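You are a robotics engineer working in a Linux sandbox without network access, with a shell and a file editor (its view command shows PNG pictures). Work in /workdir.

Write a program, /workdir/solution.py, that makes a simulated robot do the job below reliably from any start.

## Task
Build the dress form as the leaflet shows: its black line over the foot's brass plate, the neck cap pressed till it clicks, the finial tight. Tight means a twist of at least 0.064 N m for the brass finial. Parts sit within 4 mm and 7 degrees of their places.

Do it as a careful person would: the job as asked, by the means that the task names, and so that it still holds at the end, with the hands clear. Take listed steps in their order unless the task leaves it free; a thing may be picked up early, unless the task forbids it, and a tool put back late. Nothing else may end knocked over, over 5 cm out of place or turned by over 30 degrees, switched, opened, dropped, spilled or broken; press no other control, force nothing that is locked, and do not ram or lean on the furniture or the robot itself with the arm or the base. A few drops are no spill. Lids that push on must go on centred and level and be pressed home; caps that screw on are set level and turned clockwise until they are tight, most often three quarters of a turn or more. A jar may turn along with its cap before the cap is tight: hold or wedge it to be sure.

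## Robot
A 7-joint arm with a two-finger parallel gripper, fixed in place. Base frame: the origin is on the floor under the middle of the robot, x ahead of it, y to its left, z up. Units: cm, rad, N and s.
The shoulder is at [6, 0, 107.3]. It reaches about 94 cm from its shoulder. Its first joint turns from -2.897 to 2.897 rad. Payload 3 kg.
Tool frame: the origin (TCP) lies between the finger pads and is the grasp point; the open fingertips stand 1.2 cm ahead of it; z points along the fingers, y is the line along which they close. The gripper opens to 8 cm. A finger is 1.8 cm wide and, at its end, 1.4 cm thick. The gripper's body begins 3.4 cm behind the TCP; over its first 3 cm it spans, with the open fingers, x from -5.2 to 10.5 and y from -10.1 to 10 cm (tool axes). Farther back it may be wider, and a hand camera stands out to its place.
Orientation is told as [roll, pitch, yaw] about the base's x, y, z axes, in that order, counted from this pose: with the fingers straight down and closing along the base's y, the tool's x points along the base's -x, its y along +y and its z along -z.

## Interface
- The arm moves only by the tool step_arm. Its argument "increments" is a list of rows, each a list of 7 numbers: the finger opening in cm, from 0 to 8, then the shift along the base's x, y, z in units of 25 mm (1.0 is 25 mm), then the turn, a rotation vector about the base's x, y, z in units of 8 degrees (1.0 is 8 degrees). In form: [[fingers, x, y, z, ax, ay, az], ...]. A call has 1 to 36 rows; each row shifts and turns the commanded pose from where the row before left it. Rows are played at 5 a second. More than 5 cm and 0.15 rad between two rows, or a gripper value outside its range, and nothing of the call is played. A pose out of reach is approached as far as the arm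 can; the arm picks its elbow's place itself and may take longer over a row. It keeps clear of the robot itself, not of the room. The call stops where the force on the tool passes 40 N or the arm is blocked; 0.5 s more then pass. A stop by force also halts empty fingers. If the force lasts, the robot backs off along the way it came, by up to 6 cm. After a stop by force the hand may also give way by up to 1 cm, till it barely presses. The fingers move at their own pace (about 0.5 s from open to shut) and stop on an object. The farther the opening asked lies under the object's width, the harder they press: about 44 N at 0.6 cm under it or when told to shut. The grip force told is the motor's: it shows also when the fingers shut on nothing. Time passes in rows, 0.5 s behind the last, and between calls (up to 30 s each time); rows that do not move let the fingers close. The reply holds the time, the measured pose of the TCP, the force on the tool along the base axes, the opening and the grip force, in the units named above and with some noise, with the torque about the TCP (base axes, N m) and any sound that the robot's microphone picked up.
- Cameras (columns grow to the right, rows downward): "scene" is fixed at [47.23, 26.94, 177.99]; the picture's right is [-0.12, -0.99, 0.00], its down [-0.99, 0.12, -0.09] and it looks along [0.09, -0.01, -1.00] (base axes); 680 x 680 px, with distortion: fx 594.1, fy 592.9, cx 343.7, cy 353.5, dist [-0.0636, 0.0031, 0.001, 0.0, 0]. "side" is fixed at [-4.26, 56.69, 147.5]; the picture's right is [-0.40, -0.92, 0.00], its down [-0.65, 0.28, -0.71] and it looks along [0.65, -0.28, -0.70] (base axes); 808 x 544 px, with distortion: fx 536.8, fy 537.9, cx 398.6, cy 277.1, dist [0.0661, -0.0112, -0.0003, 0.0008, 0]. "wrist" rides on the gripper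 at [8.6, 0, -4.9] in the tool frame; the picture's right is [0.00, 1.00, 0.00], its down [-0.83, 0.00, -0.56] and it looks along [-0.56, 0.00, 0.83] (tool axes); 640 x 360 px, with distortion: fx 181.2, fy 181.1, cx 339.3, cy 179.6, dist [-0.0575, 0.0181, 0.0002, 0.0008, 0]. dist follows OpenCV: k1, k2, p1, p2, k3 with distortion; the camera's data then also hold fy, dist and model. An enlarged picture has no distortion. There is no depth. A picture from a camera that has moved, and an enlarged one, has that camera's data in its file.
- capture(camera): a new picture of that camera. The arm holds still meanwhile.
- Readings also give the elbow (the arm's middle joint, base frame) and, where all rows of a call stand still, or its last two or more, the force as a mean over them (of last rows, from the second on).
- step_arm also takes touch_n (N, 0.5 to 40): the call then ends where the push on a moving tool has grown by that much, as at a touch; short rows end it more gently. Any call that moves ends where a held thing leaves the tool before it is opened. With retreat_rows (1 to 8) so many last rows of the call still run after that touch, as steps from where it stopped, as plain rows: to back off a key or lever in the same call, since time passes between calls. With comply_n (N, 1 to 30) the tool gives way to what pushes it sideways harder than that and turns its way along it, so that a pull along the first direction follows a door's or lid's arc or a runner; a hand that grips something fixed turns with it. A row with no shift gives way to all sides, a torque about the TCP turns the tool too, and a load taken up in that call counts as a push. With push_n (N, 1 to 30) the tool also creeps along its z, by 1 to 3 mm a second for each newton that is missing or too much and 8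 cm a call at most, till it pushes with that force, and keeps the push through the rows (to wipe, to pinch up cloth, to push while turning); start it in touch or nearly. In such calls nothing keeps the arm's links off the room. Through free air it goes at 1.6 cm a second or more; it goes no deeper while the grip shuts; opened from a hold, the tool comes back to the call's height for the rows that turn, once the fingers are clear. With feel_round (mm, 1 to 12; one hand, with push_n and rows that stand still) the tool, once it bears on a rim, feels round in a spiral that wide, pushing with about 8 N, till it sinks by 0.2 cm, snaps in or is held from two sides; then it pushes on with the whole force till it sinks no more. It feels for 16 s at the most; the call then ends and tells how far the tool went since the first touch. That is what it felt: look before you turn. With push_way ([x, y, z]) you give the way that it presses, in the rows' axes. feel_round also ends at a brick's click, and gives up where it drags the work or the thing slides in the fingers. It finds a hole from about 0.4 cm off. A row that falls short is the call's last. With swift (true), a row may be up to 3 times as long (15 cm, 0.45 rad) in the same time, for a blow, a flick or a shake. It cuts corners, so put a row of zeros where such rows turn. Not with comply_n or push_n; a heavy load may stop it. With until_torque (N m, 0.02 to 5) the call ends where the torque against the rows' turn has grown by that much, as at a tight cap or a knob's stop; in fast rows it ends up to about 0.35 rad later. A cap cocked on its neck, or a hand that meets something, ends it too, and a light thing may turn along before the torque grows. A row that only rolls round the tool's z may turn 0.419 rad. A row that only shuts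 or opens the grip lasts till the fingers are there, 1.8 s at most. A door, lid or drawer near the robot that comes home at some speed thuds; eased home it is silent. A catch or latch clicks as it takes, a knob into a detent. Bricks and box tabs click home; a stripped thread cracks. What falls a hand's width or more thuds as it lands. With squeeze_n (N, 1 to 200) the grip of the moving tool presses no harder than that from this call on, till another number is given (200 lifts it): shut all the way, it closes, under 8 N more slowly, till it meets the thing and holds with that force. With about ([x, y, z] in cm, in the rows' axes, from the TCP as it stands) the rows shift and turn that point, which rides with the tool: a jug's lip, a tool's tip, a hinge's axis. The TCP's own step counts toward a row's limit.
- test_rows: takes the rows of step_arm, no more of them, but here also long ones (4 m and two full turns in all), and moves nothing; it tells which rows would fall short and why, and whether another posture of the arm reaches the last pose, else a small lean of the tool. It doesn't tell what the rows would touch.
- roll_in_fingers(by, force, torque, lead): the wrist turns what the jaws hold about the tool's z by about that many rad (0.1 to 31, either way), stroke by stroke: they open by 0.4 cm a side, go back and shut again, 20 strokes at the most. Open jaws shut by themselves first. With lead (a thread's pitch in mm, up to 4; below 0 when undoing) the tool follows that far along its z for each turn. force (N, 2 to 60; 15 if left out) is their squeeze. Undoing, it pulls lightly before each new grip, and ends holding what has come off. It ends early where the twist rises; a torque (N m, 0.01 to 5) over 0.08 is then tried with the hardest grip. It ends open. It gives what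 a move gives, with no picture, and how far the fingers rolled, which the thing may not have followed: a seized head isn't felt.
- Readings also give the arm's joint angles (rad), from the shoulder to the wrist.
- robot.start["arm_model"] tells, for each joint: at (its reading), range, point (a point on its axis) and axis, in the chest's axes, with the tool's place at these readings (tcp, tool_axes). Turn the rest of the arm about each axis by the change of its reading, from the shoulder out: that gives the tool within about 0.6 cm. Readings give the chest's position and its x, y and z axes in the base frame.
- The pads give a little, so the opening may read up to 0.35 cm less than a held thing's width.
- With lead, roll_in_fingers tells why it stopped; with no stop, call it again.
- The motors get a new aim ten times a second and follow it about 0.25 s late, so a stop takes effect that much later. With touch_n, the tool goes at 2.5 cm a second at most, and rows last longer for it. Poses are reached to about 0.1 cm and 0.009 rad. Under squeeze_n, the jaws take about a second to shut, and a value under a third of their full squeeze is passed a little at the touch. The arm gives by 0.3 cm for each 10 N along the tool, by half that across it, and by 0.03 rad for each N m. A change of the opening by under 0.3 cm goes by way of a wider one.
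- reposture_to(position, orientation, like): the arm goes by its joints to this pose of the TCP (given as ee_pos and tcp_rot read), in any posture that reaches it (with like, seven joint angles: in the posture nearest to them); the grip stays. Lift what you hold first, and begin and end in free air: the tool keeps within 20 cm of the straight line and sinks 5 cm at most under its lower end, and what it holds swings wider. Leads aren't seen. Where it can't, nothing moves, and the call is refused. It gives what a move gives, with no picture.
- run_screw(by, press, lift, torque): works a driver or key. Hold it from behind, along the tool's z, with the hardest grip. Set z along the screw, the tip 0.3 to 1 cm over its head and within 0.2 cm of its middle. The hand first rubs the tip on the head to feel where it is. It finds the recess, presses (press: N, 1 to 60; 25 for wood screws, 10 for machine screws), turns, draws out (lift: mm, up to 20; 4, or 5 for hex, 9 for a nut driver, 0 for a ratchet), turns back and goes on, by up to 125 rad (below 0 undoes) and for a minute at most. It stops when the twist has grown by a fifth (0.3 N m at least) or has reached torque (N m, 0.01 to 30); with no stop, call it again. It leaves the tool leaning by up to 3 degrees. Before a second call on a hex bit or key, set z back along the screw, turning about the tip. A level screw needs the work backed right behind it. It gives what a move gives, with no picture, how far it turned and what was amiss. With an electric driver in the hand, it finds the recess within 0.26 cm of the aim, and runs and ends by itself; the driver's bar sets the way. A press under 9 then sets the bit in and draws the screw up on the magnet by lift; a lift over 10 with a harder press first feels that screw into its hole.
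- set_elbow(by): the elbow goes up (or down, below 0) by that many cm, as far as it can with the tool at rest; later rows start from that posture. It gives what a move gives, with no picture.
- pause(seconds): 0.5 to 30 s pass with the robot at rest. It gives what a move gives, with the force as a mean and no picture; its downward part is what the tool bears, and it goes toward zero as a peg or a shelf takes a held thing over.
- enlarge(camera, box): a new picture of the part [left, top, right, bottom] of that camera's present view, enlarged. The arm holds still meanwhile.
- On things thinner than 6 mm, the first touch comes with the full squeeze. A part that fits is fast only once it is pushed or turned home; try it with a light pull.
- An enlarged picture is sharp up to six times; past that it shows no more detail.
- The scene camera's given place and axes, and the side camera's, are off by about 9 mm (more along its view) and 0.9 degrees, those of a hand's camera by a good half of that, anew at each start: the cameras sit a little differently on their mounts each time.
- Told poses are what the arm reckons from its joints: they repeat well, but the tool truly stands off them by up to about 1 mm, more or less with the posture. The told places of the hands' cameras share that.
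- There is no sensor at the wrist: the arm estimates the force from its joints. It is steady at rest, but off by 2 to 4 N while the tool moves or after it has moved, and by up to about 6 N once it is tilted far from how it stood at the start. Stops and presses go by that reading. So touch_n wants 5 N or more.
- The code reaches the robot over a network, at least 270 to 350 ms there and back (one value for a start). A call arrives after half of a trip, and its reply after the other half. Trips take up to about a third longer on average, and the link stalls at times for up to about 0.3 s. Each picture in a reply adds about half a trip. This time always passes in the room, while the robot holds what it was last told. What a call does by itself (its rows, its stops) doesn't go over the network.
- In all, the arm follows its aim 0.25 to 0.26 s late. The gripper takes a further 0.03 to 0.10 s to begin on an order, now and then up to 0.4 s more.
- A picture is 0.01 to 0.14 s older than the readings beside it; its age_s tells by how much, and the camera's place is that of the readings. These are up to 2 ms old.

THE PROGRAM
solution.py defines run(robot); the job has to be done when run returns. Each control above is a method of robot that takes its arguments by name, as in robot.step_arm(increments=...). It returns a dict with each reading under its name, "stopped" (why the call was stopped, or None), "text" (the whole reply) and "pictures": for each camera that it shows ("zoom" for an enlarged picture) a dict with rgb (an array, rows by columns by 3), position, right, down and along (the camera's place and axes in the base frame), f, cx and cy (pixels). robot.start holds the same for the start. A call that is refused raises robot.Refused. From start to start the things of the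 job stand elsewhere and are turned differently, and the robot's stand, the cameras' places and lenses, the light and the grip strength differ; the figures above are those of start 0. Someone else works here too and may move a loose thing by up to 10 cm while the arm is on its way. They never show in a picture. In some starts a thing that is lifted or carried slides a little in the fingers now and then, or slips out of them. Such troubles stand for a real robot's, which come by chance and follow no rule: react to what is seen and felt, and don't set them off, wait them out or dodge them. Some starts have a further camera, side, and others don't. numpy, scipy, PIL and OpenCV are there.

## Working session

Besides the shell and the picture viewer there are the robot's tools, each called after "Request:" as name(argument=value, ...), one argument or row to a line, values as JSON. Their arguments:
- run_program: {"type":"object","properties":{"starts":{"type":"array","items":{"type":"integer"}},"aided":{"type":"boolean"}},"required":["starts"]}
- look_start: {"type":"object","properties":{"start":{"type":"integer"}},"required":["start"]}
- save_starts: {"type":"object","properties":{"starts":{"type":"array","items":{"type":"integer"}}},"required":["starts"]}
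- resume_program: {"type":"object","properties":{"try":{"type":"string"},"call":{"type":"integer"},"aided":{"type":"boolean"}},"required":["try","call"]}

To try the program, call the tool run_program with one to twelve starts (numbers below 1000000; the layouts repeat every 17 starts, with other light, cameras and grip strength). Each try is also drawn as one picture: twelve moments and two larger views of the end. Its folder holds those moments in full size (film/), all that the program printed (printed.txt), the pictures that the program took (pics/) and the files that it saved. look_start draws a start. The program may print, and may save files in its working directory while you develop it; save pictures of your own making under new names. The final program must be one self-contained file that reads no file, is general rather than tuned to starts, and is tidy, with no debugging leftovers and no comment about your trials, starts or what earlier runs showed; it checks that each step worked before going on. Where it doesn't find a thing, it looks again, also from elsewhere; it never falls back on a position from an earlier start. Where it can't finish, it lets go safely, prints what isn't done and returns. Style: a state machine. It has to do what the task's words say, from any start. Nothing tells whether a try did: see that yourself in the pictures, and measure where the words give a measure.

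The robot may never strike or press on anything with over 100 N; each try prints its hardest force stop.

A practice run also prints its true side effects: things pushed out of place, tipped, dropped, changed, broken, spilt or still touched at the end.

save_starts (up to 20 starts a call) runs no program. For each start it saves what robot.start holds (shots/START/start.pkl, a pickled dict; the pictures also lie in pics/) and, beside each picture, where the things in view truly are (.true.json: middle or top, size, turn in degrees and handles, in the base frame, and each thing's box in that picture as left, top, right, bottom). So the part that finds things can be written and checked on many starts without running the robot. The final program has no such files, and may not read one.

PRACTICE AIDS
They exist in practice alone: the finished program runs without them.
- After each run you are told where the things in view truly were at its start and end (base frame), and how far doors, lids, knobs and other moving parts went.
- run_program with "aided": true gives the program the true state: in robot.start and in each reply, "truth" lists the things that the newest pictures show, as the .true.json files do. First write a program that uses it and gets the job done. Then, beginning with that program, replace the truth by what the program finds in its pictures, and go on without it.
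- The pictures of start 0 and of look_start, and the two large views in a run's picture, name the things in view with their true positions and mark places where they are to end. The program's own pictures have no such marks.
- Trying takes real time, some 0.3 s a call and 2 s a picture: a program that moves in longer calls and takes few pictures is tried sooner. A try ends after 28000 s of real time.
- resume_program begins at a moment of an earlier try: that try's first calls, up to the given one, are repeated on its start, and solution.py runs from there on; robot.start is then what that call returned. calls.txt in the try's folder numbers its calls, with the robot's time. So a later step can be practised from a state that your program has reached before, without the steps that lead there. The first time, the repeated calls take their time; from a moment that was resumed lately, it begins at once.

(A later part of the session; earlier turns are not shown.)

```bash
cd /workdir && cat src/d_fit.py
```

```text
# ---------------------------------------------------------------- fitting shapes to pictures

class View:
    """An undistorted picture with its camera: x to the right, y down, z along the view."""
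    FAINT = 0.016

    def __init__(self, picture, camera=None, tool=None):
        self.rgb = picture["rgb"]
        self.f, self.centre = picture["f"], np.array([picture["cx"], picture["cy"]])
        self.size = np.array(self.rgb.shape[1::-1])
        self.camera, self.tool = told_camera(picture) if camera is None else camera, tool
        self.covers = []
        logs = np.log(cv2.GaussianBlur(self.rgb.astype(np.float32), (0, 0), 0.8) + 25)
        self.tones = logs @ np.float32([[1 / 3, 1.5, 0.75], [1 / 3, -1.5, 0.75], [1 / 3, 0, -1.5]])

    @property
    def eye(self):
        return self.camera[:3, 3]

    def project(self, points):
        local = (np.asarray(points, float) - self.eye) @ self.camera[:3, :3]
        return self.centre + self.f * local[..., :2] / np.maximum(local[..., 2:], 1e-3)

    def ground(self, pixels, height):
        """Where the rays of these pixels meet a level plane."""
        local = (np.asarray(pixels, float) - self.centre) / self.f
        rays = np.concatenate([local, np.ones_like(local[..., :1])], axis=-1) @ self.camera[:3, :3].T
        return self.eye + rays * (height - self.eye[2]) / np.minimum(rays[..., 2:], -1e-3)

    def shows(self, pixels, margin=3):
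        return np.all((pixels > margin) & (pixels < self.size - 1 - margin), axis=-1)

    def scale(self, point):
        """Pixels to the cm at this point."""
        return self.f / max((point - self.eye) @ self.camera[:3, 2], 1.0)

    def sample(self, image, pixels):
        pixels = np.asarray(pixels, np.float32)
        return cv2.remap(image, pixels[..., 0], pixels[..., 1], cv2.INTER_LINEAR, borderMode=cv2.BORDER_REPLICATE)

    def hidden(self, points, shape, frame):
        result = np.zeros(len(points), bool)
        for cover, place in [(shape, frame)] + self.covers:
            back = inverse(place)
            result |= cover.hides(apply(back, points), apply(back, self.eye))
        return result

    def outline(self, shape, frame, spacing=5.0):
        """The shape's visible edges, evenly spaced: points, pixels and the edges' normals in the picture.

        Also gives their share in all the edges that face the camera.
        """
        points, normals = shape.outline(apply(inverse(frame), self.eye))
        points, normals = apply(frame, points), normals @ frame[:3, :3].T
        pixels, across = self.project(points), unit(normals @ self.camera[:3, :2])
        cells = np.floor(pixels / spacing) @ [4, 40960] + np.round(np.arctan2(*across.T) * 4 / np.pi) % 4
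        spaced = np.unique(cells, return_index=True)[1]
        keep = spaced[self.shows(pixels[spaced])]
        keep = keep[~self.hidden(points[keep], shape, frame)]
        return points[keep], pixels[keep], across[keep], len(keep) / max(len(spaced), 1)

    def edges_near(self, pixels, across, width):
        """Edges met along the normals: their distances in pixels and strengths from 0 to 1, a row a point.

        Sharp edges count more than the soft ones of shadows.
        """
        reach = int(2.5 * width) + 5
        steps = np.arange(-reach, reach + 1.0)
        line = pixels[:, None] + steps[:, None] * across[:, None]
        side = 1.5 * across[:, None, ::-1] * [1, -1]
        left, middle, right = (self.sample(self.tones, line + k * side) for k in (-1, 0, 1))
        mean = (left + middle + right) / 3
        change = (mean[:, 2:] - mean[:, :-2]) / 2
        slope = np.linalg.norm(change, axis=-1)
        slanting = np.linalg.norm((right - left)[:, 4:-4], axis=-1) / 3
        before, here, after = slope[:, 2:-4], slope[:, 3:-3], slope[:, 4:-2]
        peak = (here >= before) & (here > after) & (here > 2 * slanting)
        fraction = 0.5 * (before - after) / np.minimum(before - 2 * here + after, -1e-9)
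        flanks = ((change[:, :-6] + change[:, 6:]) * change[:, 3:-3]).sum(axis=-1) / (2 * here + 1e-9)
        sharp = np.maximum(here - np.maximum(flanks, 0), 0)
        strength = sharp ** 2 / (sharp ** 2 + self.FAINT ** 2)
        return steps[4:-4] + np.where(peak, fraction, 0), np.where(peak, strength, 0)

    def motion(self, points, across, centre):
        """How far the edges move along their normals, in pixels, for each part of a twist about centre."""
        local = (points - self.eye) @ self.camera[:3, :3]
        depth = local[:, 2:]
        slopes = np.hstack([across, -(across * local[:, :2]).sum(axis=1, keepdims=True) / depth]) * self.f / depth
        slopes = slopes @ self.camera[:3, :3].T
        return np.hstack([slopes, np.cross(points - centre, slopes)])


def told_camera(picture):
    axes = np.column_stack([picture["right"], picture["down"], picture["along"]])
    return pose(picture["position"], Rotation.from_matrix(axes).as_matrix())


def match(distances, strengths, predicted, width):
    """For each point the likeliest of its edges: the distance to it and a weight."""
    likely = strengths * np.exp(-0.5 * ((distances - predicted[:, None]) / np.reshape(width, (-1, 1))) ** 2)
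    rows, best = np.arange(len(likely)), likely.argmax(axis=1)
    return distances[rows, best], likely[rows, best]


def support(shape, frame, views, tolerance=0.05, due=0.35):
    """How well each view's edges bear out this pose, from 0 to 1; less if less than the due share of it is in sight."""
    result = []
    for view in views:
        _, pixels, across, share = view.outline(shape, frame)
        width = max(tolerance * view.scale(frame[:3, 3]), 1.2)
        result.append(match(*view.edges_near(pixels, across, width), np.zeros(len(pixels)), width)[1].mean()
                      * min(share / due, 1) if len(pixels) >= 12 else 0.0)
    return np.array(result)


def narrowing_widths(view, frame, error):
    """Search widths in pixels, from one that spans this error down to the finest."""
    scale = view.scale(frame[:3, 3])
    widest, finest = max(error * scale, 2.0), max(0.03 * scale, 1.2)
    return [*np.geomspace(widest, finest, int(np.log2(widest / finest)) + 2), finest]


def fit(shape, frame, views, slack, error, pivot=None):
    """Moves the shape, from a pose that is off by about error, till its edges meet those in the views.

    slack tells how far it may move: three lengths and three angles along and about the axes of the pivot,
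    which by default are the shape's own, through its middle.
    """
    back = inverse(frame)
    pivot = frame @ pose(shape.middle) if pivot is None else pivot
    axes = np.kron(np.eye(2), pivot[:3, :3])
    stiffness = axes @ np.diag(np.asarray(slack, float) ** -2) @ axes.T
    for width in narrowing_widths(views[0], frame, error):
        centre = apply(frame @ back, pivot[:3, 3])
        found = []
        for view in views:
            points, pixels, across, _ = view.outline(shape, frame)
            if len(points):
                found.append((view.motion(points, across, centre), *view.edges_near(pixels, across, width)))
        if not found:
            break
        motion, distances, strengths = (np.concatenate(column) for column in zip(*found))
        strayed = np.concatenate([centre - pivot[:3, 3], turn_vector((frame @ back)[:3, :3])])
        twist = np.zeros(6)
        for narrowing in (1.0, 0.85, 0.7, 0.6):
            wanted, weight = match(distances, strengths, motion @ twist, width * narrowing)
            weighted = motion.T * weight / (4 * width ** 2)
            twist = np.linalg.solve(weighted @ motion + stiffness, weighted @ wanted - stiffness @ strayed)
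        frame = twisted(frame, twist, centre)
    return frame


def calibrate(shape, frame, views, told, mount):
    """Fits a level thing on the table together with the wrist camera's mount, which lies near the told one."""
    stiffness = np.array([3, 3, 0.01, 0.002, 0.002, 1] + [0.6] * 3 + [0.012] * 3) ** -2.0
    for width in narrowing_widths(views[-1], frame, 0.8) + [1.5] * 2:
        error = inverse(told) @ mount
        strayed = np.r_[0, 0, frame[2, 3] - TABLE, np.cross(EZ, frame[:3, 2]), error[:3, 3], turn_vector(error[:3, :3])]
        matrix, wanted = np.diag(stiffness), -stiffness * strayed
        for view in views:
            points, pixels, across, _ = view.outline(shape, frame)
            distances, weight = match(*view.edges_near(pixels, across, width), np.zeros(len(points)), width)
            motion = np.hstack([view.motion(points, across, frame[:3, 3]),
                                -view.motion(points, across, view.eye) @ np.kron(np.eye(2), view.camera[:3, :3])])
            weighted = motion.T * weight / (4 * width ** 2)
            matrix, wanted = matrix + weighted @ motion, wanted + weighted @ distances
        change = np.linalg.solve(matrix, wanted)
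        frame, mount = twisted(frame, change[:6], frame[:3, 3]), mount @ pose(change[6:9], turn(change[9:]))
        for view in views:
            view.camera = view.tool @ mount
    return frame, mount
```

```bash
cd /workdir && cat src/h_states.py
```

```text
# ---------------------------------------------------------------- the state machine

State = enum.Enum("State", "START SEEK CALIBRATE CHOOSE INSPECT PLAN SWEEP MAKE_ROOM GRASP CARRY PUT_ASIDE SEAT "
                           "REFIND PRESS SCREW VERIFY STRAIGHTEN RECOVER GIVE_UP FINISH END")


class Builder:
    """Has a method for each state, which does that step, checks it and gives the next state."""
    PATIENCE = 16
    TIGHT = 0.1

    def __init__(self, robot):
        self.robot, self.hand, self.map = robot, Hand(robot), Map()
        scene = robot.start["pictures"]["scene"]
        self.middle = View(scene).ground([scene["cx"], scene["cy"]], TABLE)
        self.built, self.awkward, self.fastened, self.straight = [], [], set(), False
        self.part, self.grip, self.goal, self.holding, self.staging = FOOT, None, None, False, False
        self.last_place, self.searches, self.false_finds, self.failed_grips, self.refound = self.middle, 0, [], [], False
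        self.haunts = collections.defaultdict(list)
        self.visits = collections.Counter()

    def step(self, state):
        self.visits[state, self.part] += 1
        if self.visits[state, self.part] > self.PATIENCE:
            return State.GIVE_UP
        try:
            return getattr(self, state.name.lower())()
        except (Setback, self.robot.Refused) as trouble:
            print(f"{self.part.name}, {state.name.lower()}: {trouble}")
            return {State.GIVE_UP: State.FINISH, State.FINISH: State.END}.get(state, State.RECOVER)

    # ---- going about and looking

    def room(self, *without):
        return Room(self.hand.arm, self.map.places(*without))

    def load(self):
        return apply(inverse(self.grip.tool), self.part.shape.cloud) if self.holding else None

    def travel(self, goal):
        load = self.load()
        way = self.room().route(cleared(self.hand.tool, load), cleared(goal, load), max(self.hand.opening, self.hand.asked), load)
        if way is None:
            raise Setback("no clear way")
        self.hand.cruise(way)
        if not np.allclose(way[-1], goal):
            self.hand.move([goal])

    def go_high(self, azimuth, radius, pitch=0.0):
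        self.travel(pose(around_root(azimuth, radius, OVER_ALL), tool_rot(azimuth, pitch)))

    def view_of(self, thing, frame, margin):
        view = self.hand.look(apply(frame, thing.shape.cloud), margin)
        view.covers += [(other.shape, place) for other, place in self.map.places(thing, LEAFLET, *BOARDS).items()
                        if flat_distance(place[:3, 3], frame[:3, 3]) < 25]
        if self.holding and thing is not self.part:
            view.covers.append((self.part.shape, view.tool @ inverse(self.grip.tool)))
        return view

    def go_to_see(self, thing, frame, earlier, distance):
        """Goes where the camera sees the thing well, from a side that differs from the earlier views'."""
        middle = apply(frame, thing.shape.middle)
        sights = [unit(middle - view.eye) for view in earlier]
        line_seen = thing.line is None or any(abs(sight @ frame[:3, 1]) > 0.4 for sight in sights)

        def cost(viewpoint):
            tool, sight = viewpoint
            sameness = sum(max(70 * DEG - abs(wrap(np.arctan2(*sight[:2]) - np.arctan2(*old[:2]))), 0) for old in sights)
            way = np.linalg.norm((tool - self.hand.tool)[:3, 3]) / 30
            way += abs(yaw_and_lean(tool)[0] - yaw_and_lean(self.hand.tool)[0]) / 4
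            edge_on = 0 if line_seen else max(0.55 - abs(sight @ frame[:3, 1]), 0)
            return 4 * sameness + way + 8 * edge_on + 4 * abs(sight[2] + 0.72) + np.linalg.norm(tool[:3, 3] - middle) / 10

        if not self.holding:
            self.hand.asked = 8.0
        for more in (0, 10, 20):
            viewpoints = self.room(thing).viewpoints(middle, distance + more, self.load())
            if viewpoints:
                return self.travel(min(viewpoints, key=cost)[0])
        raise Setback(f"no place from which to see the {thing.name}")

    def examine(self, thing, reach):
        """Measures the thing, within reach of its place on the map, from two sides or more. Tells whether it is there."""
        frame, views = self.map[thing], []
        for count in range(1, 5):
            self.go_to_see(thing, frame, views, 11 if reach < 5 else 24)
            views.append(self.view_of(thing, frame, reach + 0.5))
            score, found = recognise(thing, frame, views[::-1], reach)
            sure = score > 0.69 - 0.035 * count
            if score > PLAUSIBLE:
                frame, reach = found, 1.0
                if thing.line is not None:
                    frame, margin = rightway(thing, frame, views)
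                    sure &= margin > 0.8
            if count > 1 and (sure or score < PLAUSIBLE):
                break
        if sure:
            self.map.measure(thing, frame)
        return sure

    def views_of_form(self, parts, middle, margin):
        views = []
        for _ in range(2):
            self.go_to_see(middle, self.map[middle], views, 20 + margin)
            views.append(self.hand.look(np.concatenate([apply(self.map[part], part.shape.cloud) for part in parts]), margin))
        return views

    def follow_form(self):
        """Measures the form's upper end as a whole. Tells whether it has left its place; if so, the map follows."""
        parts, foot = self.built[-4:], self.map[FOOT]
        score, frame = find_form(parts, foot, self.views_of_form(parts, parts[-1], 8))
        top = apply(frame, (0, 0, self.part.seat))
        if score < PLAUSIBLE or flat_distance(top, self.map[self.part][:3, 3]) < 0.7:
            return False
        self.map.measured.update({part: frame @ upright(part.seat * EZ, self.misturn(part))
                                  for part in filter(self.on_form, PARTS)})
        return True

    def look_in_hand(self):
        if not self.still_held():
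            raise Setback("it has left the fingers")
        view = self.view_of(self.part, self.hand.tool @ inverse(self.grip.tool), 1.0)
        score, held = in_hand(self.part, inverse(self.grip.tool), view)
        if score > PLAUSIBLE:
            self.grip.tool = inverse(held)
        elif not self.grip.pinch:
            self.grip.pinch = self.staging = True
            raise Setback("it does not show rightly in the fingers")

    def overview(self):
        """An overview from a place that the present search has not used yet, and whether the scene camera took it."""
        count, self.searches = self.searches % 8, self.searches + 1
        azimuth = azimuth_of(self.middle)
        if count in (0, 2):
            self.go_high(azimuth - (90 - 12 * count) * DEG, 35)
            tiles = [self.robot.enlarge(camera="scene", box=[left, top, left + 236, top + 236])["pictures"]["zoom"]
                     for left, top in itertools.product((0, 222, 444), repeat=2)]
            return Overview(tiles, self.middle, 64, told_camera(tiles[0])), True
        spot = self.last_place if count == 1 else around_root(azimuth + (0, -22, 22, -40, 40)[count - 3] * DEG, 64, TABLE)
        self.hand.asked = 8.0
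        self.go_high(azimuth_of(spot), np.clip(flat_distance(spot, ARM_ROOT) - 6, 35, 62), 12 * DEG)
        tiles = [self.hand.enlarge([left, top, left + 160, top + 90])
                 for left, top in itertools.product((190, 330), (60, 135, 210))]
        return Overview([picture for picture, _ in tiles], spot, 30, tiles[0][1] @ self.hand.mount), False

    # ---- where parts are to go

    def misturn(self, part):
        """How far a keyed part is turned from the foot's front."""
        return wrap(part.turns * (yaw_of(self.map[part]) - yaw_of(self.map[FOOT]))) / max(part.turns, 1)

    def base(self):
        return [thing for thing in self.built if thing is not CUSHION][-1]

    def next_part(self):
        return next((part for part in PARTS if part not in self.built), None)

    def seats(self, part):
        """The part's poses on the form as it stands."""
        base = self.base()
        yaw = yaw_of(self.map[FOOT]) + self.misturn(base) - np.clip(self.misturn(base), -DEG, DEG)
        axis = apply(self.map[base], (0, 0, base.shape.high[2] - 1))
        spot = [axis[0], axis[1], self.map[base][2, 3] + part.seat - base.seat]
        return [upright(spot, yaw + spin) for spin in np.linspace(0, 2 * np.pi, part.turns or 24, endpoint=False)]

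    def on_form(self, part):
        """Whether one of the upper parts is about as high as its seat, which it can only be on the form."""
        return part in self.map and part.seat > 5 and -2 < self.map[part][2, 3] - TABLE - part.seat < PROUD.get(part, 0) + 0.4

    def sits(self, part):
        offset = inverse(self.seats(part)[0]) @ self.map[part]
        if part in PROUD and abs(offset[2, 3]) < 0.45:
            return True
        turned = abs(self.misturn(part) - self.misturn(self.base())) if part.turns else 0
        return (np.hypot(*offset[:2, 3]) < 0.3 and abs(offset[2, 3]) < PROUD.get(part, 0) + 0.25
                and tilt_of(offset) < 7 * DEG and turned < 10 * DEG)

    def to_axis(self, frame):
        """The level shift that brings a pose onto the foot's axis."""
        return (self.map[FOOT] - frame)[:3, 3] * [1, 1, 0]

    def astray(self, part):
        """How much farther a part on the form stands from the foot's axis than the play of the joints explains."""
        return np.linalg.norm(self.to_axis(self.map[part])) - 0.25 - 0.008 * part.seat

    def place_foot(self, frame):
        """Puts the foot on the map, with all that is built on it."""
        move = frame @ inverse(self.map[FOOT])
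        self.map.measured.update({part: move @ self.map[part] for part in self.built[1:]})
        self.map.measure(FOOT, frame)

    def spare_spots(self, part):
        """The roomiest handy spots of the boards."""
        others, foot = self.room(part, *BOARDS).tree, self.map[FOOT][:3, 3]

        def merit(spot):
            radius = flat_distance(spot, ARM_ROOT)
            room = min(others.query(spot + 5 * EZ)[0], 14) + min(flat_distance(spot, foot), 24) / 2
            return room - abs(radius - 58) / 4 - max(radius - 68, 0)

        ticks = np.linspace(-1, 1, 9) * (12 - part.shape.radius)
        spots = [apply(self.map[board], (x, y, 0)) * [1, 1, 0] + (TABLE + BOARD_TOP) * EZ
                 for board in BOARDS if board in self.map for x in ticks for y in ticks]
        return sorted((spot for spot in spots if others.query(spot + 2 * EZ)[0] > part.shape.radius + 1.5), key=merit)[-2:]

    def goals_for(self, part, staging):
        """Gives for a grip the costs and poses in which the part may be let go: on a spare spot if staging, else on its seat."""
        if staging:
            return functools.partial(set_downs, part, spots=self.spare_spots(part))
        return lambda grip: [(0, seat) for seat in self.seats(part)]

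    def grip_in(self, room):
        """The best grip on the part, if there is any; the part's pose as that grip takes it; and whether it is for staging."""
        part, frames = self.part, [self.map[self.part]]
        if part is POST and is_down(frames[0]):
            frames.append(frames[0] @ POST_END_FOR_END)
        choices = [(True, grips_of, 6 if part is POST else 2), (True, pinches_of, 30)]
        if not self.staging and len(frames) == 1:
            choices.insert(0, (False, grips_of, 0))
        best, result = np.inf, (None, frames[0], self.staging)
        for (staging, ways, detour), frame in itertools.product(choices, frames):
            if best > detour + 2:
                cost, grip = best_grip(room, part, frame, self.goals_for(part, staging), self.failed_grips, ways)
                if cost + detour < best:
                    best, result = cost + detour, (grip, frame, staging)
        return result

    def hemmed_in(self):
        """The parts that the growing form will make hard to fetch."""
        places, result = self.map.places(), []
        for part in PARTS:
            frame = places.pop(part, None)
            if part not in (CUSHION, POST) and frame is not None:
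                later = best_grip(Room(self.hand.arm, places), part, frame, self.goals_for(part, False))[0]
                if later > 3 and later > best_grip(self.room(part), part, frame, self.goals_for(part, True))[0] + 0.5:
                    result.append(part)
            places[part] = self.seats(part)[0]
        return result

    def doubt_top(self):
        """Has the form's top part measured again before anything more is put on it."""
        self.built = self.built[:-1] or self.built

    # ---- the fingers

    def still_held(self):
        return self.holding and self.hand.opening > self.grip.width / 3

    def release(self):
        self.hand.open(self.grip.opening)
        if self.holding:
            self.map.measured[self.part] = self.hand.tool @ inverse(self.grip.tool)
        self.holding = False
        self.hand.move([backed_off(self.hand.tool)], 1.5)

    def reach_over(self, part, height, opening, lean=np.zeros(3)):
        """Brings the open fingers down along the form to this height of the part on its top; gives that pose."""
        frame, widths = self.map[part], HOLDS[part][0].widths
        yaw = azimuth_of(frame[:3, 3]) + WRIST_MIDDLE
        yaw += wrap(2 * (yaw_of(frame) - yaw)) / 2 if len(widths) > 1 else 0
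        tool = pose(apply(frame, (0, 0, height)), turn(lean) @ tool_rot(yaw))
        self.grip, self.hand.asked = Grip(inverse(frame) @ tool, widths[-1], 0), opening
        self.travel(backed_off(tool))
        self.hand.close_in(tool, -tool[:3, 2])
        return tool

    def clasp(self):
        self.hand.shut(12 if self.part is CUSHION else 40)
        give = self.grip.width / 2 if self.grip.pinch else 1.0 if self.part is CUSHION else 0.5
        if not -give < self.hand.opening - self.grip.width < 0.3:
            raise Setback("the fingers did not shut on it rightly")

    # ---- the states

    def start(self):
        self.hand.move([pose(around_root(azimuth_of(self.hand.tool[:3, 3]), 38, 112), self.hand.tool[:3, :3])])
        return State.SEEK

    def seek(self):
        """Takes one overview and looks in it for the part, and for all else that is not where the map has it."""
        overview, from_scene = self.overview()
        register = self.map.seen if from_scene else self.map.measured
        if from_scene:
            register.update(overview.leaflet())
            boards = overview.boards()
            register.update(boards if len(boards) >= sum(board in self.map for board in BOARDS) else {})
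        missing = [thing for thing in [FOOT, *PARTS] if thing not in self.map]
        ruled_out = [(self.part, frame) for frame in self.false_finds]
        for thing, frame in [*self.map.places(FOOT, HOLDER, *BOARDS).items(), *ruled_out]:
            frame = self.map.as_seen(frame) if from_scene else frame
            if from_scene and thing in PARTS and thing not in [self.part, *self.built] and not overview.shows(thing, frame):
< truncated lines 294-298 >
...g
                                 for thing in missing if from_scene or thing is self.part])
        if POST_IN_HOLDER in found:
            found[POST] = found.pop(POST_IN_HOLDER)
        if POST in found and not self.haunts[POST]:
            found[HOLDER] = found[POST]
        for thing, frame in found.items():
            self.map.forget(thing)
            register[thing] = frame
        if self.part not in self.map and self.haunts[self.part]:
            self.map.measured[self.part] = self.haunts[self.part].pop()
        if self.part not in self.map or (LEAFLET not in self.map and self.searches < 3):
            return State.SEEK
        return State.CALIBRATE if self.part is FOOT else State.INSPECT

    def calibrate(self):
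        """Measures the foot from all round, which also tells how the wrist camera truly sits.

        If a form that stands off the foot's axis has not been moved as a whole, it leans.
        """
        hand, before = self.hand, self.map[FOOT]
        self.go_high(azimuth_of(before[:3, 3]), max(flat_distance(before[:3, 3], ARM_ROOT) - 20, 35))
        reach = 11 if self.built else 5
        views = [self.view_of(FOOT, before, reach)]
        score, frame = recognise(FOOT, before, views, reach)
        if self.built and (score < PLAUSIBLE or flat_distance(frame[:3, 3], before[:3, 3]) < 0.5):
            return State.STRAIGHTEN
        if score < PLAUSIBLE:
            self.map.forget(FOOT)
            raise Setback("it is not where it was seen")
        for distance in (24, 11, 11, 22, 11, 11):
            self.place_foot(frame)
            self.go_to_see(FOOT, frame, views[1:], distance)
            views.append(self.view_of(FOOT, frame, 2))
            frame = upright(frame[:3, 3] * [1, 1, 0] + TABLE * EZ, plate_side(frame, views))
            frame, hand.mount = calibrate(FOOT.shape, frame, views, hand.told_mount, hand.mount)
        if support(FOOT.shape, frame, views, 0.12).min() < PLAUSIBLE:
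            hand.mount = hand.told_mount
            raise Setback("its views do not agree")
        self.place_foot(frame)
        if not self.built:
            self.built, self.searches = [FOOT], 0
            self.awkward = self.hemmed_in()
        return State.CHOOSE

    def choose(self):
        if not self.built:
            self.part = FOOT
            return State.CALIBRATE if FOOT in self.map else State.SEEK
        if self.next_part() is None:
            return State.VERIFY
        self.staging = bool(self.awkward)
        self.part = self.awkward[0] if self.staging else self.next_part()
        return State.INSPECT if self.part in self.map else State.SEEK

    def inspect(self):
        """Measures the part, and goes on by where it is: still to be fetched, to be fastened, or in its place."""
        part, frame = self.part, self.map[self.part]
        found = self.examine(part, 2.5)
        if not found and self.on_form(part) and self.follow_form():
            found = self.examine(part, 2.5)
        if not found:
            self.map.forget(part)
        if any(self.astray(other) > 0 for other in filter(self.on_form, PARTS)):
            return State.CALIBRATE
        if not found:
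            if self.searches:
                self.false_finds.append(frame)
            else:
                self.last_place = frame[:3, 3]
            if part is POST and not self.haunts[POST]:
                self.map.forget(HOLDER)
            raise Setback("it is not where it was thought to be")
        self.searches, self.false_finds = 0, []
        if self.staging or part is not self.next_part() or not self.sits(part):
            self.fastened.discard(part)
            return State.PLAN
        proud = self.map[part][2, 3] - self.seats(part)[0][2, 3]
        if part is CAP and CAP not in self.fastened and (self.visits[State.PRESS, CAP] < 3 or proud > 0.1):
            return State.PRESS
        if part is FINIAL and (FINIAL not in self.fastened or proud > 0.25):
            return State.SCREW
        self.built.append(part)
        return State.CHOOSE

    def plan(self):
        """Chooses a grip that takes the part to its seat, or else to a spot where it can be gripped anew."""
        self.grip, self.map.measured[self.part], self.staging = self.grip_in(self.room(self.part))
        if self.grip is not None:
            return State.GRASP
        if self.part not in self.awkward:
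            return State.SWEEP
        self.awkward.remove(self.part)
        return State.CHOOSE

    def sweep(self):
        """Pushes a part that cannot be gripped out into the open."""
        hand, part, frame = self.hand, self.part, self.map[self.part]
        way, start = best_sweep(self.room(part), apply(frame, part.shape.cloud))
        if way is None or self.on_form(part) or self.visits[State.SWEEP, part] % 3 == 0:
            return State.MAKE_ROOM
        hand.asked = 0.0
        self.travel(backed_off(start))
        if hand.creep(start, -start[:3, 2], 0.25):
            raise Setback("the fingers met something")
        hand.creep(shifted(start, SWEEP * way), -way, 0.35)
        end = shifted(hand.tool, -0.6 * way)
        self.map.measured[part] = shifted(frame, (end - start)[:3, 3])
        hand.move([end, backed_off(end)], 1.5)
        return State.CHOOSE

    def make_room(self):
        """Has what is in the hand's way put aside: a neighbour, or as little of the form as will do.

        A cap that is on its section stays on it.
        """
        neighbours = [[other] for other in self.map.places(self.part, POST, *self.built) if other in PARTS]
        upper_ends = [self.built[:kept:-1] for kept in range(len(self.built) - 2, 1, -1)]
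        for others in neighbours + upper_ends:
            if self.grip_in(self.room(self.part, *others))[0] is not None:
                self.awkward = [*others, self.part]
                if CAP in others and CAP in self.built:
                    self.awkward.remove(CAP)
                    self.map.forget(CAP)
                self.built = [thing for thing in self.built if thing not in others]
                break
        return State.CHOOSE

    def grasp(self):
        hand, part, grip, frame = self.hand, self.part, self.grip, self.map[self.part]
        hand.asked = grip.opening
        self.failed_grips.append(frame @ grip.tool)
        self.travel(backed_off(frame @ grip.tool))
        view = self.view_of(part, frame, 1.0)
        frame = fit(part.shape, frame, [view], [0.05, 0.05, 0.03, 0.01, 0.01, 0.02], 0.15)
        if support(part.shape, frame, [view])[0] < PLAUSIBLE:
            self.failed_grips.pop()
            raise Setback("it is no longer where it was measured")
        tool = frame @ grip.tool
        hand.move([backed_off(tool, 3.0)])
        if hand.creep(tool, -tool[:3, 2], 0.25) and np.linalg.norm((hand.tool - tool)[:3, 3]) > 0.3:
            if lowest(hand.tool, finger_blocks(grip.opening)).min() > TABLE + BOARD_TOP + 0.2:
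                raise Setback("the fingers met something")
            hand.move([shifted(hand.tool, 0.15 * EZ)])
            grip.tool = inverse(frame) @ hand.tool
        self.clasp()
        self.holding, self.failed_grips = True, []
        self.haunts[part] = [self.seats(part)[0], frame] * 2
        self.map.forget(part)
        hand.move([shifted(hand.tool, (ENTRY[part] + 1.5) * EZ)], 0.8)
        return State.CARRY

    def carry(self):
        self.look_in_hand()
        cost, self.goal = best_release(self.room(), self.grip, self.goals_for(self.part, self.staging)(self.grip))
        if cost == np.inf:
            self.staging = True
            return State.CARRY
        self.travel(arrival(self.goal @ self.grip.tool))
        return State.PUT_ASIDE if self.staging else State.SEAT

    def put_aside(self):
        self.look_in_hand()
        tool, hangs = self.goal @ self.grip.tool, apply(self.goal, self.part.shape.cloud)[:, 2].min() > TABLE + BOARD_TOP + 0.05
        self.hand.move([shifted(tool, 4 * EZ), shifted(tool, (3 if self.grip.pinch else 1) * EZ)], 1.5)
        self.hand.creep(tool if hangs else shifted(tool, -1.2 * EZ))
        self.release()
        self.awkward = [part for part in self.awkward if part is not self.part]
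        return State.CHOOSE

    def seat(self):
        """Lowers the part onto the form; aslant towards the foot's axis, so that the play of the joints does not add up."""
        hand, part, base = self.hand, self.part, self.base()
        self.look_in_hand()
        view = self.view_of(base, self.map[base], 1.0)
        frame = fit(base.shape, self.map[base], [view], [0.15, 0.15, 0.1, 0.003, 0.003, 0.02], 0.2)
        if support(base.shape, frame, [view])[0] > PLAUSIBLE:
            self.map.measured[base] = shifted(frame, (self.map[base] - frame)[2, 3] * EZ)
        elif not self.refound:
            return State.REFIND
        self.goal, self.refound = min(self.seats(part), key=lambda seat: angle_between(seat, self.goal)), False
        way = EZ if part in PROUD else unit(EZ - self.to_axis(self.goal).clip(-0.2, 0.2) / ENTRY[part])
        entry = shifted(self.goal @ self.grip.tool, ENTRY[part] * EZ)
        resting, hover = shifted(entry, (PROUD.get(part, 0) - ENTRY[part]) * way), shifted(entry, 0.35 * way)
        hand.move([shifted(hover, 2.5 * EZ)])
        hand.close_in(hover)
        hand.clicked = False
        felt = hand.creep(shifted(resting, -0.5 * way), way, 0.06 if part is CAP else 0.12)
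        for options in ({}, {"feel_round": 4}):
            if hand.tool[2, 3] > resting[2, 3] + 0.17 and self.still_held():
                hand.press(10, **options)
        if hand.tool[2, 3] > resting[2, 3] + 0.45 or not felt or not self.still_held():
            if self.still_held() and self.visits[State.SEAT, part] % 3 == 0:
                self.staging = True
                self.doubt_top()
            raise Setback("it did not go onto its seat")
        aside = self.to_axis(hand.tool @ inverse(self.grip.tool))
        if np.linalg.norm(aside) > 0.2 and self.on_form(base):
            hand.move([shifted(hand.tool, aside)])
        self.release()
        return State.INSPECT

    def refind(self):
        """The form's top does not show where it was measured. Unless it does from elsewhere, the held part is put aside."""
        base, before = self.base(), self.map[self.base()]
        self.refound = self.examine(base, 2.5) and np.linalg.norm((self.map[base] - before)[:3, 3]) < 0.4
        if base is FOOT:
            self.map.measured[FOOT] = before
        if not self.refound:
            self.built, self.staging = self.built[:self.built.index(base)], True
        return State.CARRY

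    def press(self):
        """Presses the cap home in one firm push, with the fingertips on both sides of its stud."""
        tool = self.reach_over(CAP, 2.9, 1.1)
        for force in (24, 30):
            self.hand.press(force)
            if self.hand.tool[2, 3] < tool[2, 3] - 1.2:
                raise Setback("it was not felt")
            if self.hand.clicked:
                self.fastened.add(CAP)
                break
        self.hand.move([backed_off(tool)], 1.5)
        return State.INSPECT

    def screw(self):
        tool = self.reach_over(FINIAL, 1.7, 4.5)
        for _ in range(8):
            tight = self.hand.screw(8, self.TIGHT)
            tool[2, 3] = self.hand.tool[2, 3]
            if tight:
                self.fastened.add(FINIAL)
                break
            self.hand.move([tool])
        self.release()
        return State.INSPECT

    def verify(self):
        """Measures how far each oval part of the finished form is turned from the brass plate."""
        keyed = [SHOULDER, BUST, WAIST, HIP, PLATE]
        views = self.views_of_form(keyed, BUST, 0.5)
        for part in keyed:
            self.map.measured[part] = turned_in_form(part, self.map.places(), views)
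        self.straight = max(abs(self.misturn(part)) for part in keyed) < min(3 + self.visits[State.STRAIGHTEN, FINIAL], 6) * DEG
        return State.FINISH if self.straight else State.STRAIGHTEN

    def straighten(self):
        """Leads the form upright by its top.

        Tightening the finial winds up the play of all joints; dying swings leave each of them near its middle.
        """
        root, form = apply(self.map[FOOT], (0, 0, CUSHION.seat)), list(filter(self.on_form, PARTS))
        lean = np.cross(EZ, unit(self.map[max(form, key=self.astray)][:3, 3] - root))
        homes = {part: upright(root + np.linalg.norm(self.map[part][:3, 3] - root) * EZ, yaw_of(self.map[part])) for part in form}
        self.map.measured.update({part: twisted(home, np.r_[0, 0, 0, lean], root) for part, home in homes.items()})
        top = min(form[-1], CAP, key=PARTS.index)
        self.reach_over(top, HOLDS[top][0].floor + 1.5, HOLDS[top][0].widths[-1] + 2.2, lean)
        self.clasp()
        for swing in np.array([13, -10, 7, -4.5, 2, 0]) * DEG - self.misturn(SHOULDER) if FINIAL in self.fastened else [0]:
            self.hand.move([homes[top] @ upright((0, 0, 0), swing) @ self.grip.tool], 0.5)
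        self.release()
        self.map.measured.update(homes)
        self.built = [part for part in self.built if part is not self.part]
        return State.CHOOSE

    def recover(self):
        """Gets the hand clear, and goes on with the part if it is still held, or else from the start of its step."""
        if self.still_held():
            self.hand.move([shifted(self.hand.tool, 3 * EZ)], 1.0)
            return State.CARRY
        if self.holding:
            self.holding, self.last_place = False, self.hand.tool[:3, 3]
            self.doubt_top()
        self.hand.open(max(self.hand.opening, self.grip.opening if self.grip else 0))
        if self.hand.tool[2, 3] < OVER_ALL - 1:
            self.hand.play(between(self.hand.tool, backed_off(self.hand.tool), 1.5))
        return State.CHOOSE

    def give_up(self):
        """Tells what is not done, and sets a held part down: on a free spot if it can, else where it is."""
        undone = [f"the {part.name}" for part in PARTS if part not in self.built]
        print("Not done:", ", ".join(undone + ["the check of the black line over the brass plate"]))
        if self.still_held():
            cost, goal = best_release(self.room(), self.grip, self.goals_for(self.part, True)(self.grip))
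            if cost < np.inf:
                with contextlib.suppress(Setback):
                    self.travel(shifted(goal @ self.grip.tool, 4 * EZ))
            self.hand.creep(shifted(self.hand.tool, (TABLE - self.hand.tool[2, 3]) * EZ))
            self.release()
        self.holding = False
        return State.FINISH

    def finish(self):
        self.go_high(azimuth_of(self.hand.tool[:3, 3]), 35)
        if self.straight:
            print("The dress form is built.")
        return State.END


def run(robot):
    builder, state = Builder(robot), State.START
    while state is not State.END:
        state = builder.step(state)
```

```bash
cd /workdir && cat t39.py t41.py; grep -n "def plate_side" -A32 src/e_find.py; grep -n "def recognise" -A40 src/e_find.py; grep -n "FOOT" src/c_parts.py; cat rep.py vw.py
```

```text
from rep import *
import sys
np.set_printoptions(precision=2,suppress=True,linewidth=200)
run=sys.argv[1]
V,st,qs=pickle.load(open('runs/%s/dev.pkl'%run,'rb'))
c=min(k for k in st if k>50); b,name,_=restore(run,c)
recs=[v for v in V if v['thing']==0 and v['tag'] in('rec','cal') and v['call']<=c]
def mk(v):
    rgb=cv2.imdecode(v['jpg'],1)[:,:,::-1]
    view=View(dict(rgb=rgb,f=v['f'],cx=v['centre'][0],cy=v['centre'][1]),v['tool']@b.hand.mount,v['tool'])
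    for sh,fr in v['covers']:
        view.covers.append((S._ALL[sh[0]].shape if isinstance(sh[0],int) else Shape([Block(*x) for x in sh]),fr))
    return view
views=[mk(v) for v in recs]; fr=b.map[FOOT]
print(fr[:3,3],yaw_of(fr)/DEG,support(FOOT.shape,fr,views))
ims=[]
for v,view in zip(recs,views):
    f=S._fit(FOOT.shape,fr,[view],[.5,.5,.5,.002,.002,.02],.3)
    q=[x for x in qs if x[0]<v['call']][-1]
    print(v['call'],view.tool[:3,3],np.round(q[3],2),'own fit',(f-fr)[:3,3],'%.1f'%(wrap(yaw_of(f)-yaw_of(fr))/DEG),support(FOOT.shape,f,[view]))
    im=cv2.resize(view.rgb[:,:,::-1].copy(),None,fx=1,fy=1)
    for p in view.outline(FOOT.shape,fr,3)[1]: cv2.circle(im,tuple(np.round(p).astype(int)),0,(0,255,0),-1)
    ims.append(cv2.resize(im,(480,int(480*im.shape[0]/im.shape[1]))))
h=max(i.shape[0] for i in ims); ims=[np.pad(i,((0,h-i.shape[0]),(0,0),(0,0))) for i in ims]; ims+= [ims[0]*0]*(9-len(ims))
cv2.imwrite('v/t39.png',np.vstack([np.hstack(ims[i:i+3]) for i in (0,3,6)]))
for leave in [None]+list(range(len(views))):
    vs=[v for i,v in enumerate(views) if i!=leave]
    for v in views: v.camera=v.tool@b.hand.mount
    f,m=S._calibrate(FOOT.shape,fr,vs,b.hand.told_mount,b.hand.mount)
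    for v in views: v.camera=v.tool@m
    e=inverse(b.hand.told_mount)@m
    print(leave,f[:3,3],e[:3,3],turn_vector(e[:3,:3])/DEG,support(FOOT.shape,f,views))
from rep import *
from vw import view_of
import sys,glob,re,inspect
np.set_printoptions(precision=2,suppress=True,linewidth=220)
src=inspect.getsource(S._calibrate)
def variant(z):
    d=dict(vars(S)); exec(src.replace('[3, 3, 0.05,','[3, 3, %g,'%z),d); return d['calibrate']
for run in sys.argv[1:]:
    V,st,qs=pickle.load(open('runs/%s/dev.pkl'%run,'rb'))
    c=[k for k in sorted(st) if restore(run,k)[0].built][0]; b=restore(run,c)[0]
    views=[view_of(v) for v in V if v['thing']==0 and v['tag'] in('rec','cal') and v['call']<=c]
    later=[v for v in V if v['tag']=='rec' and S._ALL[v['thing']] in (PLATE,HIP,WAIST,BUST,SHOULDER,CAP) and abs(v['frame'][2,3]-74-S._ALL[v['thing']].seat)<.6]
    for z in (0.05,0.01,0.002):
        cal=variant(z); m=b.hand.told_mount; f=S._recognise(FOOT,b.map[FOOT],[(setattr(views[0],'camera',views[0].tool@m),views[0])[1]],3)[1]
        for k in range(2,len(views)+1):
            for v in views: v.camera=v.tool@m
            f=upright(f[:3,3]*[1,1,0]+TABLE*EZ,plate_side(f,views[:k])); f,m=cal(FOOT.shape,f,views[:k],b.hand.told_mount,m)
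        e=inverse(b.hand.told_mount)@m; dz=[]; sup=[]; dxy=[]
        for a,bb in zip(later,later[1:]):
            if a['thing']==bb['thing'] and bb['call']-a['call']<8:
                t=S._ALL[a['thing']]; ws=[view_of(a),view_of(bb)]
                for w in ws: w.camera=w.tool@m
                g=S._fit(t.shape,bb['frame'],ws,[.5,.5,.5,.02,.02,.1],.4); dz.append(g[2,3]-74-t.seat); sup.append(support(t.shape,g,ws).mean()); dxy.append(flat_distance(g[:3,3],f[:3,3]))
        print(run,z,f[:3,3],e[:3,3],turn_vector(e[:3,:3])/DEG,'sup %.3f'%support(FOOT.shape,f,views).mean(),'later dz %.2f sup %.3f dxy %.2f'%(np.median(dz),np.mean(sup),np.mean(dxy)))
251:def plate_side(frame, views):
252-    """The foot's yaw that puts its brass plate where the views show most brass."""
253-    yaws = np.arange(0, 360, 2) * DEG
254-    face = [(x, y, z) for x in np.linspace(-1.4, 1.4, 9) for y, z in ((-3.55, 1.6), (-3.55, 2.05), (-3.45, 2.21))]
255-    points = np.array([apply(upright(frame[:3, 3], yaw), face) for yaw in yaws])
256-    brass = []
257-    for view in views:
258-        facing = unit(view.eye - frame[:3, 3]) @ np.array([heading(yaw - 90 * DEG) for yaw in yaws]).T > -0.1
259-        top = view.sample(view.tones, view.project(apply(frame, [[(x, y, 2.36) for x in (-2, 2) for y in (-2, 2)]])))
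260-        yellow = view.sample(view.tones, view.project(points))[..., 2] - np.median(top[..., 2])
261-        brass.append(facing * yellow.clip(0, 0.6).mean(axis=1))
262-    return yaws[np.sum(brass, axis=0).argmax()]
263-
264-
265-def find_form(parts, foot, views):
266-    """Where these parts of the form stand together, as the foot's pose that would put them there, with its support."""
267-    shape = Shape([Loft(solid.rings + [part.seat, 0, 0, 0], sharp=(), power=solid.power)
268-                   for part in parts for solid in part.shape.solids if solid.skin is not None])
269-    frames = [twisted(foot, np.r_[0, 0, 0, lean * DEG * heading(way * DEG)], foot[:3, 3])
270-              for lean in (3, 8, 13) for way in range(0, 360, 30)]
271-    fits = [fit(shape, frame, views, [1, 1, 0.3, 0.1, 0.1, 0.05], 0.8)
272-            for view in views for _, frame in slide(shape, frames, view, 10)[:3]]
273-    return max(((support(shape, frame, views, 0.12).mean(), frame) for frame in fits), key=lambda item: item[0])
274-
275-
276-def turned_in_form(part, places, views):
277-    """The pose of a part in the finished form, which may have turned about the form's axis."""
278-    covers = [view.covers for view in views]
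279-    for view in views:
280-        view.covers = view.covers + [(other.shape, places[other]) for other in PARTS if other is not part]
281-    frames = [places[part] @ upright((0, 0, 0), spin * DEG) for spin in range(-28, 29, 2)]
282-    frame = max(frames, key=lambda frame: support(part.shape, frame, views, 0.1, due=0.01).mean())
283-    frame = fit(part.shape, frame, views, [0.1, 0.1, 0.03, 0.005, 0.005, 0.1], 0.15)
221:def recognise(thing, rough, views, reach):
222-    """The thing's pose in close views, within reach of a rough one, with its support."""
223-    middle = apply(rough, thing.shape.middle)
224-    frames = [twisted(rough, np.r_[0, 0, 0, spin * rough[:3, 2]], middle) for spin in thing.yaws(np.eye(3))]
225-    results = [settle_on(thing, frames, views, reach)]
226-    usual = itertools.product([np.eye(3)] + thing.lying(), (0, BOARD_TOP))
227-    rare = [(np.eye(3), BOARD_TOP + HOLDER.shape.high[2])] + [(rot, BOARD_TOP / 2) for rot in thing.propped()]
228-    for rests, doubt in ((usual, is_down(results[0][1])), (rare, False)):
229-        if middle[2] < TABLE + 8 and (doubt or max(score for score, _ in results) < CONVINCING):
230-            for rot, height in rests:
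231-                frames = [thing.resting(turn(yaw * EZ) @ rot, middle, TABLE + height) for yaw in thing.yaws(rot)]
232-                results.append(settle_on(thing, frames, views, reach))
233-    return max(results, key=lambda item: item[0] - 0.04 * is_down(item[1]))
234-
235-
236-def in_hand(thing, expected, view):
237-    """A held thing's pose in the tool's frame, with its support. It can only have slid between the pads."""
238-    def refined(frame, error):
239-        frame = fit(thing.shape, frame, [view], [0.15, 0.03, 0.2, 0.012, 0.04, 0.03], error, view.tool)
240-        return support(thing.shape, frame, [view])[0], inverse(view.tool) @ frame
241-
242-    results = [refined(view.tool @ expected, 0.15)]
243-    if results[0][0] < CONVINCING:
244-        frames = [view.tool @ pose((x, 0, z), turn(pitch * DEG * EY)) @ expected for x, z, pitch in itertools.product(
245-            (-0.5, 0, 0.5), (-0.4, 0, 0.4, 0.8, 1.2), (-36, -27, -18, -9, 0, 9, 18, 27, 36))]
246-        frames.sort(key=lambda frame: -support(thing.shape, frame, [view], 0.15)[0])
247-        results += [(score - 0.03, held) for score, held in (refined(frame, 0.25) for frame in frames[:5])]
248-    return max(results, key=lambda item: item[0])
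249-
250-
251-def plate_side(frame, views):
252-    """The foot's yaw that puts its brass plate where the views show most brass."""
253-    yaws = np.arange(0, 360, 2) * DEG
254-    face = [(x, y, z) for x in np.linspace(-1.4, 1.4, 9) for y, z in ((-3.55, 1.6), (-3.55, 2.05), (-3.45, 2.21))]
255-    points = np.array([apply(upright(frame[:3, 3], yaw), face) for yaw in yaws])
256-    brass = []
257-    for view in views:
258-        facing = unit(view.eye - frame[:3, 3]) @ np.array([heading(yaw - 90 * DEG) for yaw in yaws]).T > -0.1
259-        top = view.sample(view.tones, view.project(apply(frame, [[(x, y, 2.36) for x in (-2, 2) for y in (-2, 2)]])))
260-        yellow = view.sample(view.tones, view.project(points))[..., 2] - np.median(top[..., 2])
261-        brass.append(facing * yellow.clip(0, 0.6).mean(axis=1))
98:FOOT = Thing("foot", Shape(
from solution import *
import solution as S, pickle, io, types
def restore(run,call):
    V,st,qs=_load(run)
    name,d,h,a,m,g=S._U(io.BytesIO(st[call])).load()
    b=Builder.__new__(Builder); vars(b).update(d); b.hand=Hand.__new__(Hand); vars(b.hand).update(h); b.hand.arm=Arm.__new__(Arm); vars(b.hand.arm).update(a); b.map=Map(); vars(b.map).update(m)
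    b.grip=g and Grip(g['tool'],g['width'],g['cost']); g and vars(b.grip).update(g); vars(b).setdefault('refound',False); return b,name,qs
import functools
@functools.lru_cache(2)
def _load(run): return pickle.load(open('runs/%s/dev.pkl'%run,'rb'))
from rep import *
import sys
def view_of(v):
    rgb=cv2.imdecode(v['jpg'],1)[:,:,::-1]
    w=View(dict(rgb=np.ascontiguousarray(rgb),f=v['f'],cx=v['centre'][0],cy=v['centre'][1]),v['camera'],v['tool'])
    w.covers=[(S._ALL[c[0]].shape if isinstance(c[0],int) else Shape([Block(*b) for b in c]),f) for c,f in v['covers']]
    return w
if __name__=='__main__':
    V=pickle.load(open('runs/%s/dev.pkl'%sys.argv[1],'rb'))[0]; a,z=int(sys.argv[2]),int(sys.argv[3]); ims=[]
    for v in V:
        if a<=v['call']<=z:
            w=view_of(v); im=cv2.imdecode(v['jpg'],1); t=S._ALL[v['thing']]
            for p in w.outline(t.shape,v['frame'])[1]: cv2.circle(im,tuple(int(x) for x in p),1,(0,255,0),-1)
            s=min(480/im.shape[1],320/im.shape[0]); im=cv2.resize(im,None,fx=s,fy=s); c=np.zeros((320,480,3),np.uint8); c[:im.shape[0],:im.shape[1]]=im
            cv2.putText(c,'%d %s %s'%(v['call'],v['tag'],t.name),(4,14),0,0.5,(0,0,255),1); ims.append(c)
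    ims=ims[:9]; ims+=[0*ims[0]]*(-len(ims)%3)
    cv2.imwrite('v/vw.png',np.vstack([np.hstack(ims[i:i+3]) for i in range(0,len(ims),3)]))
```

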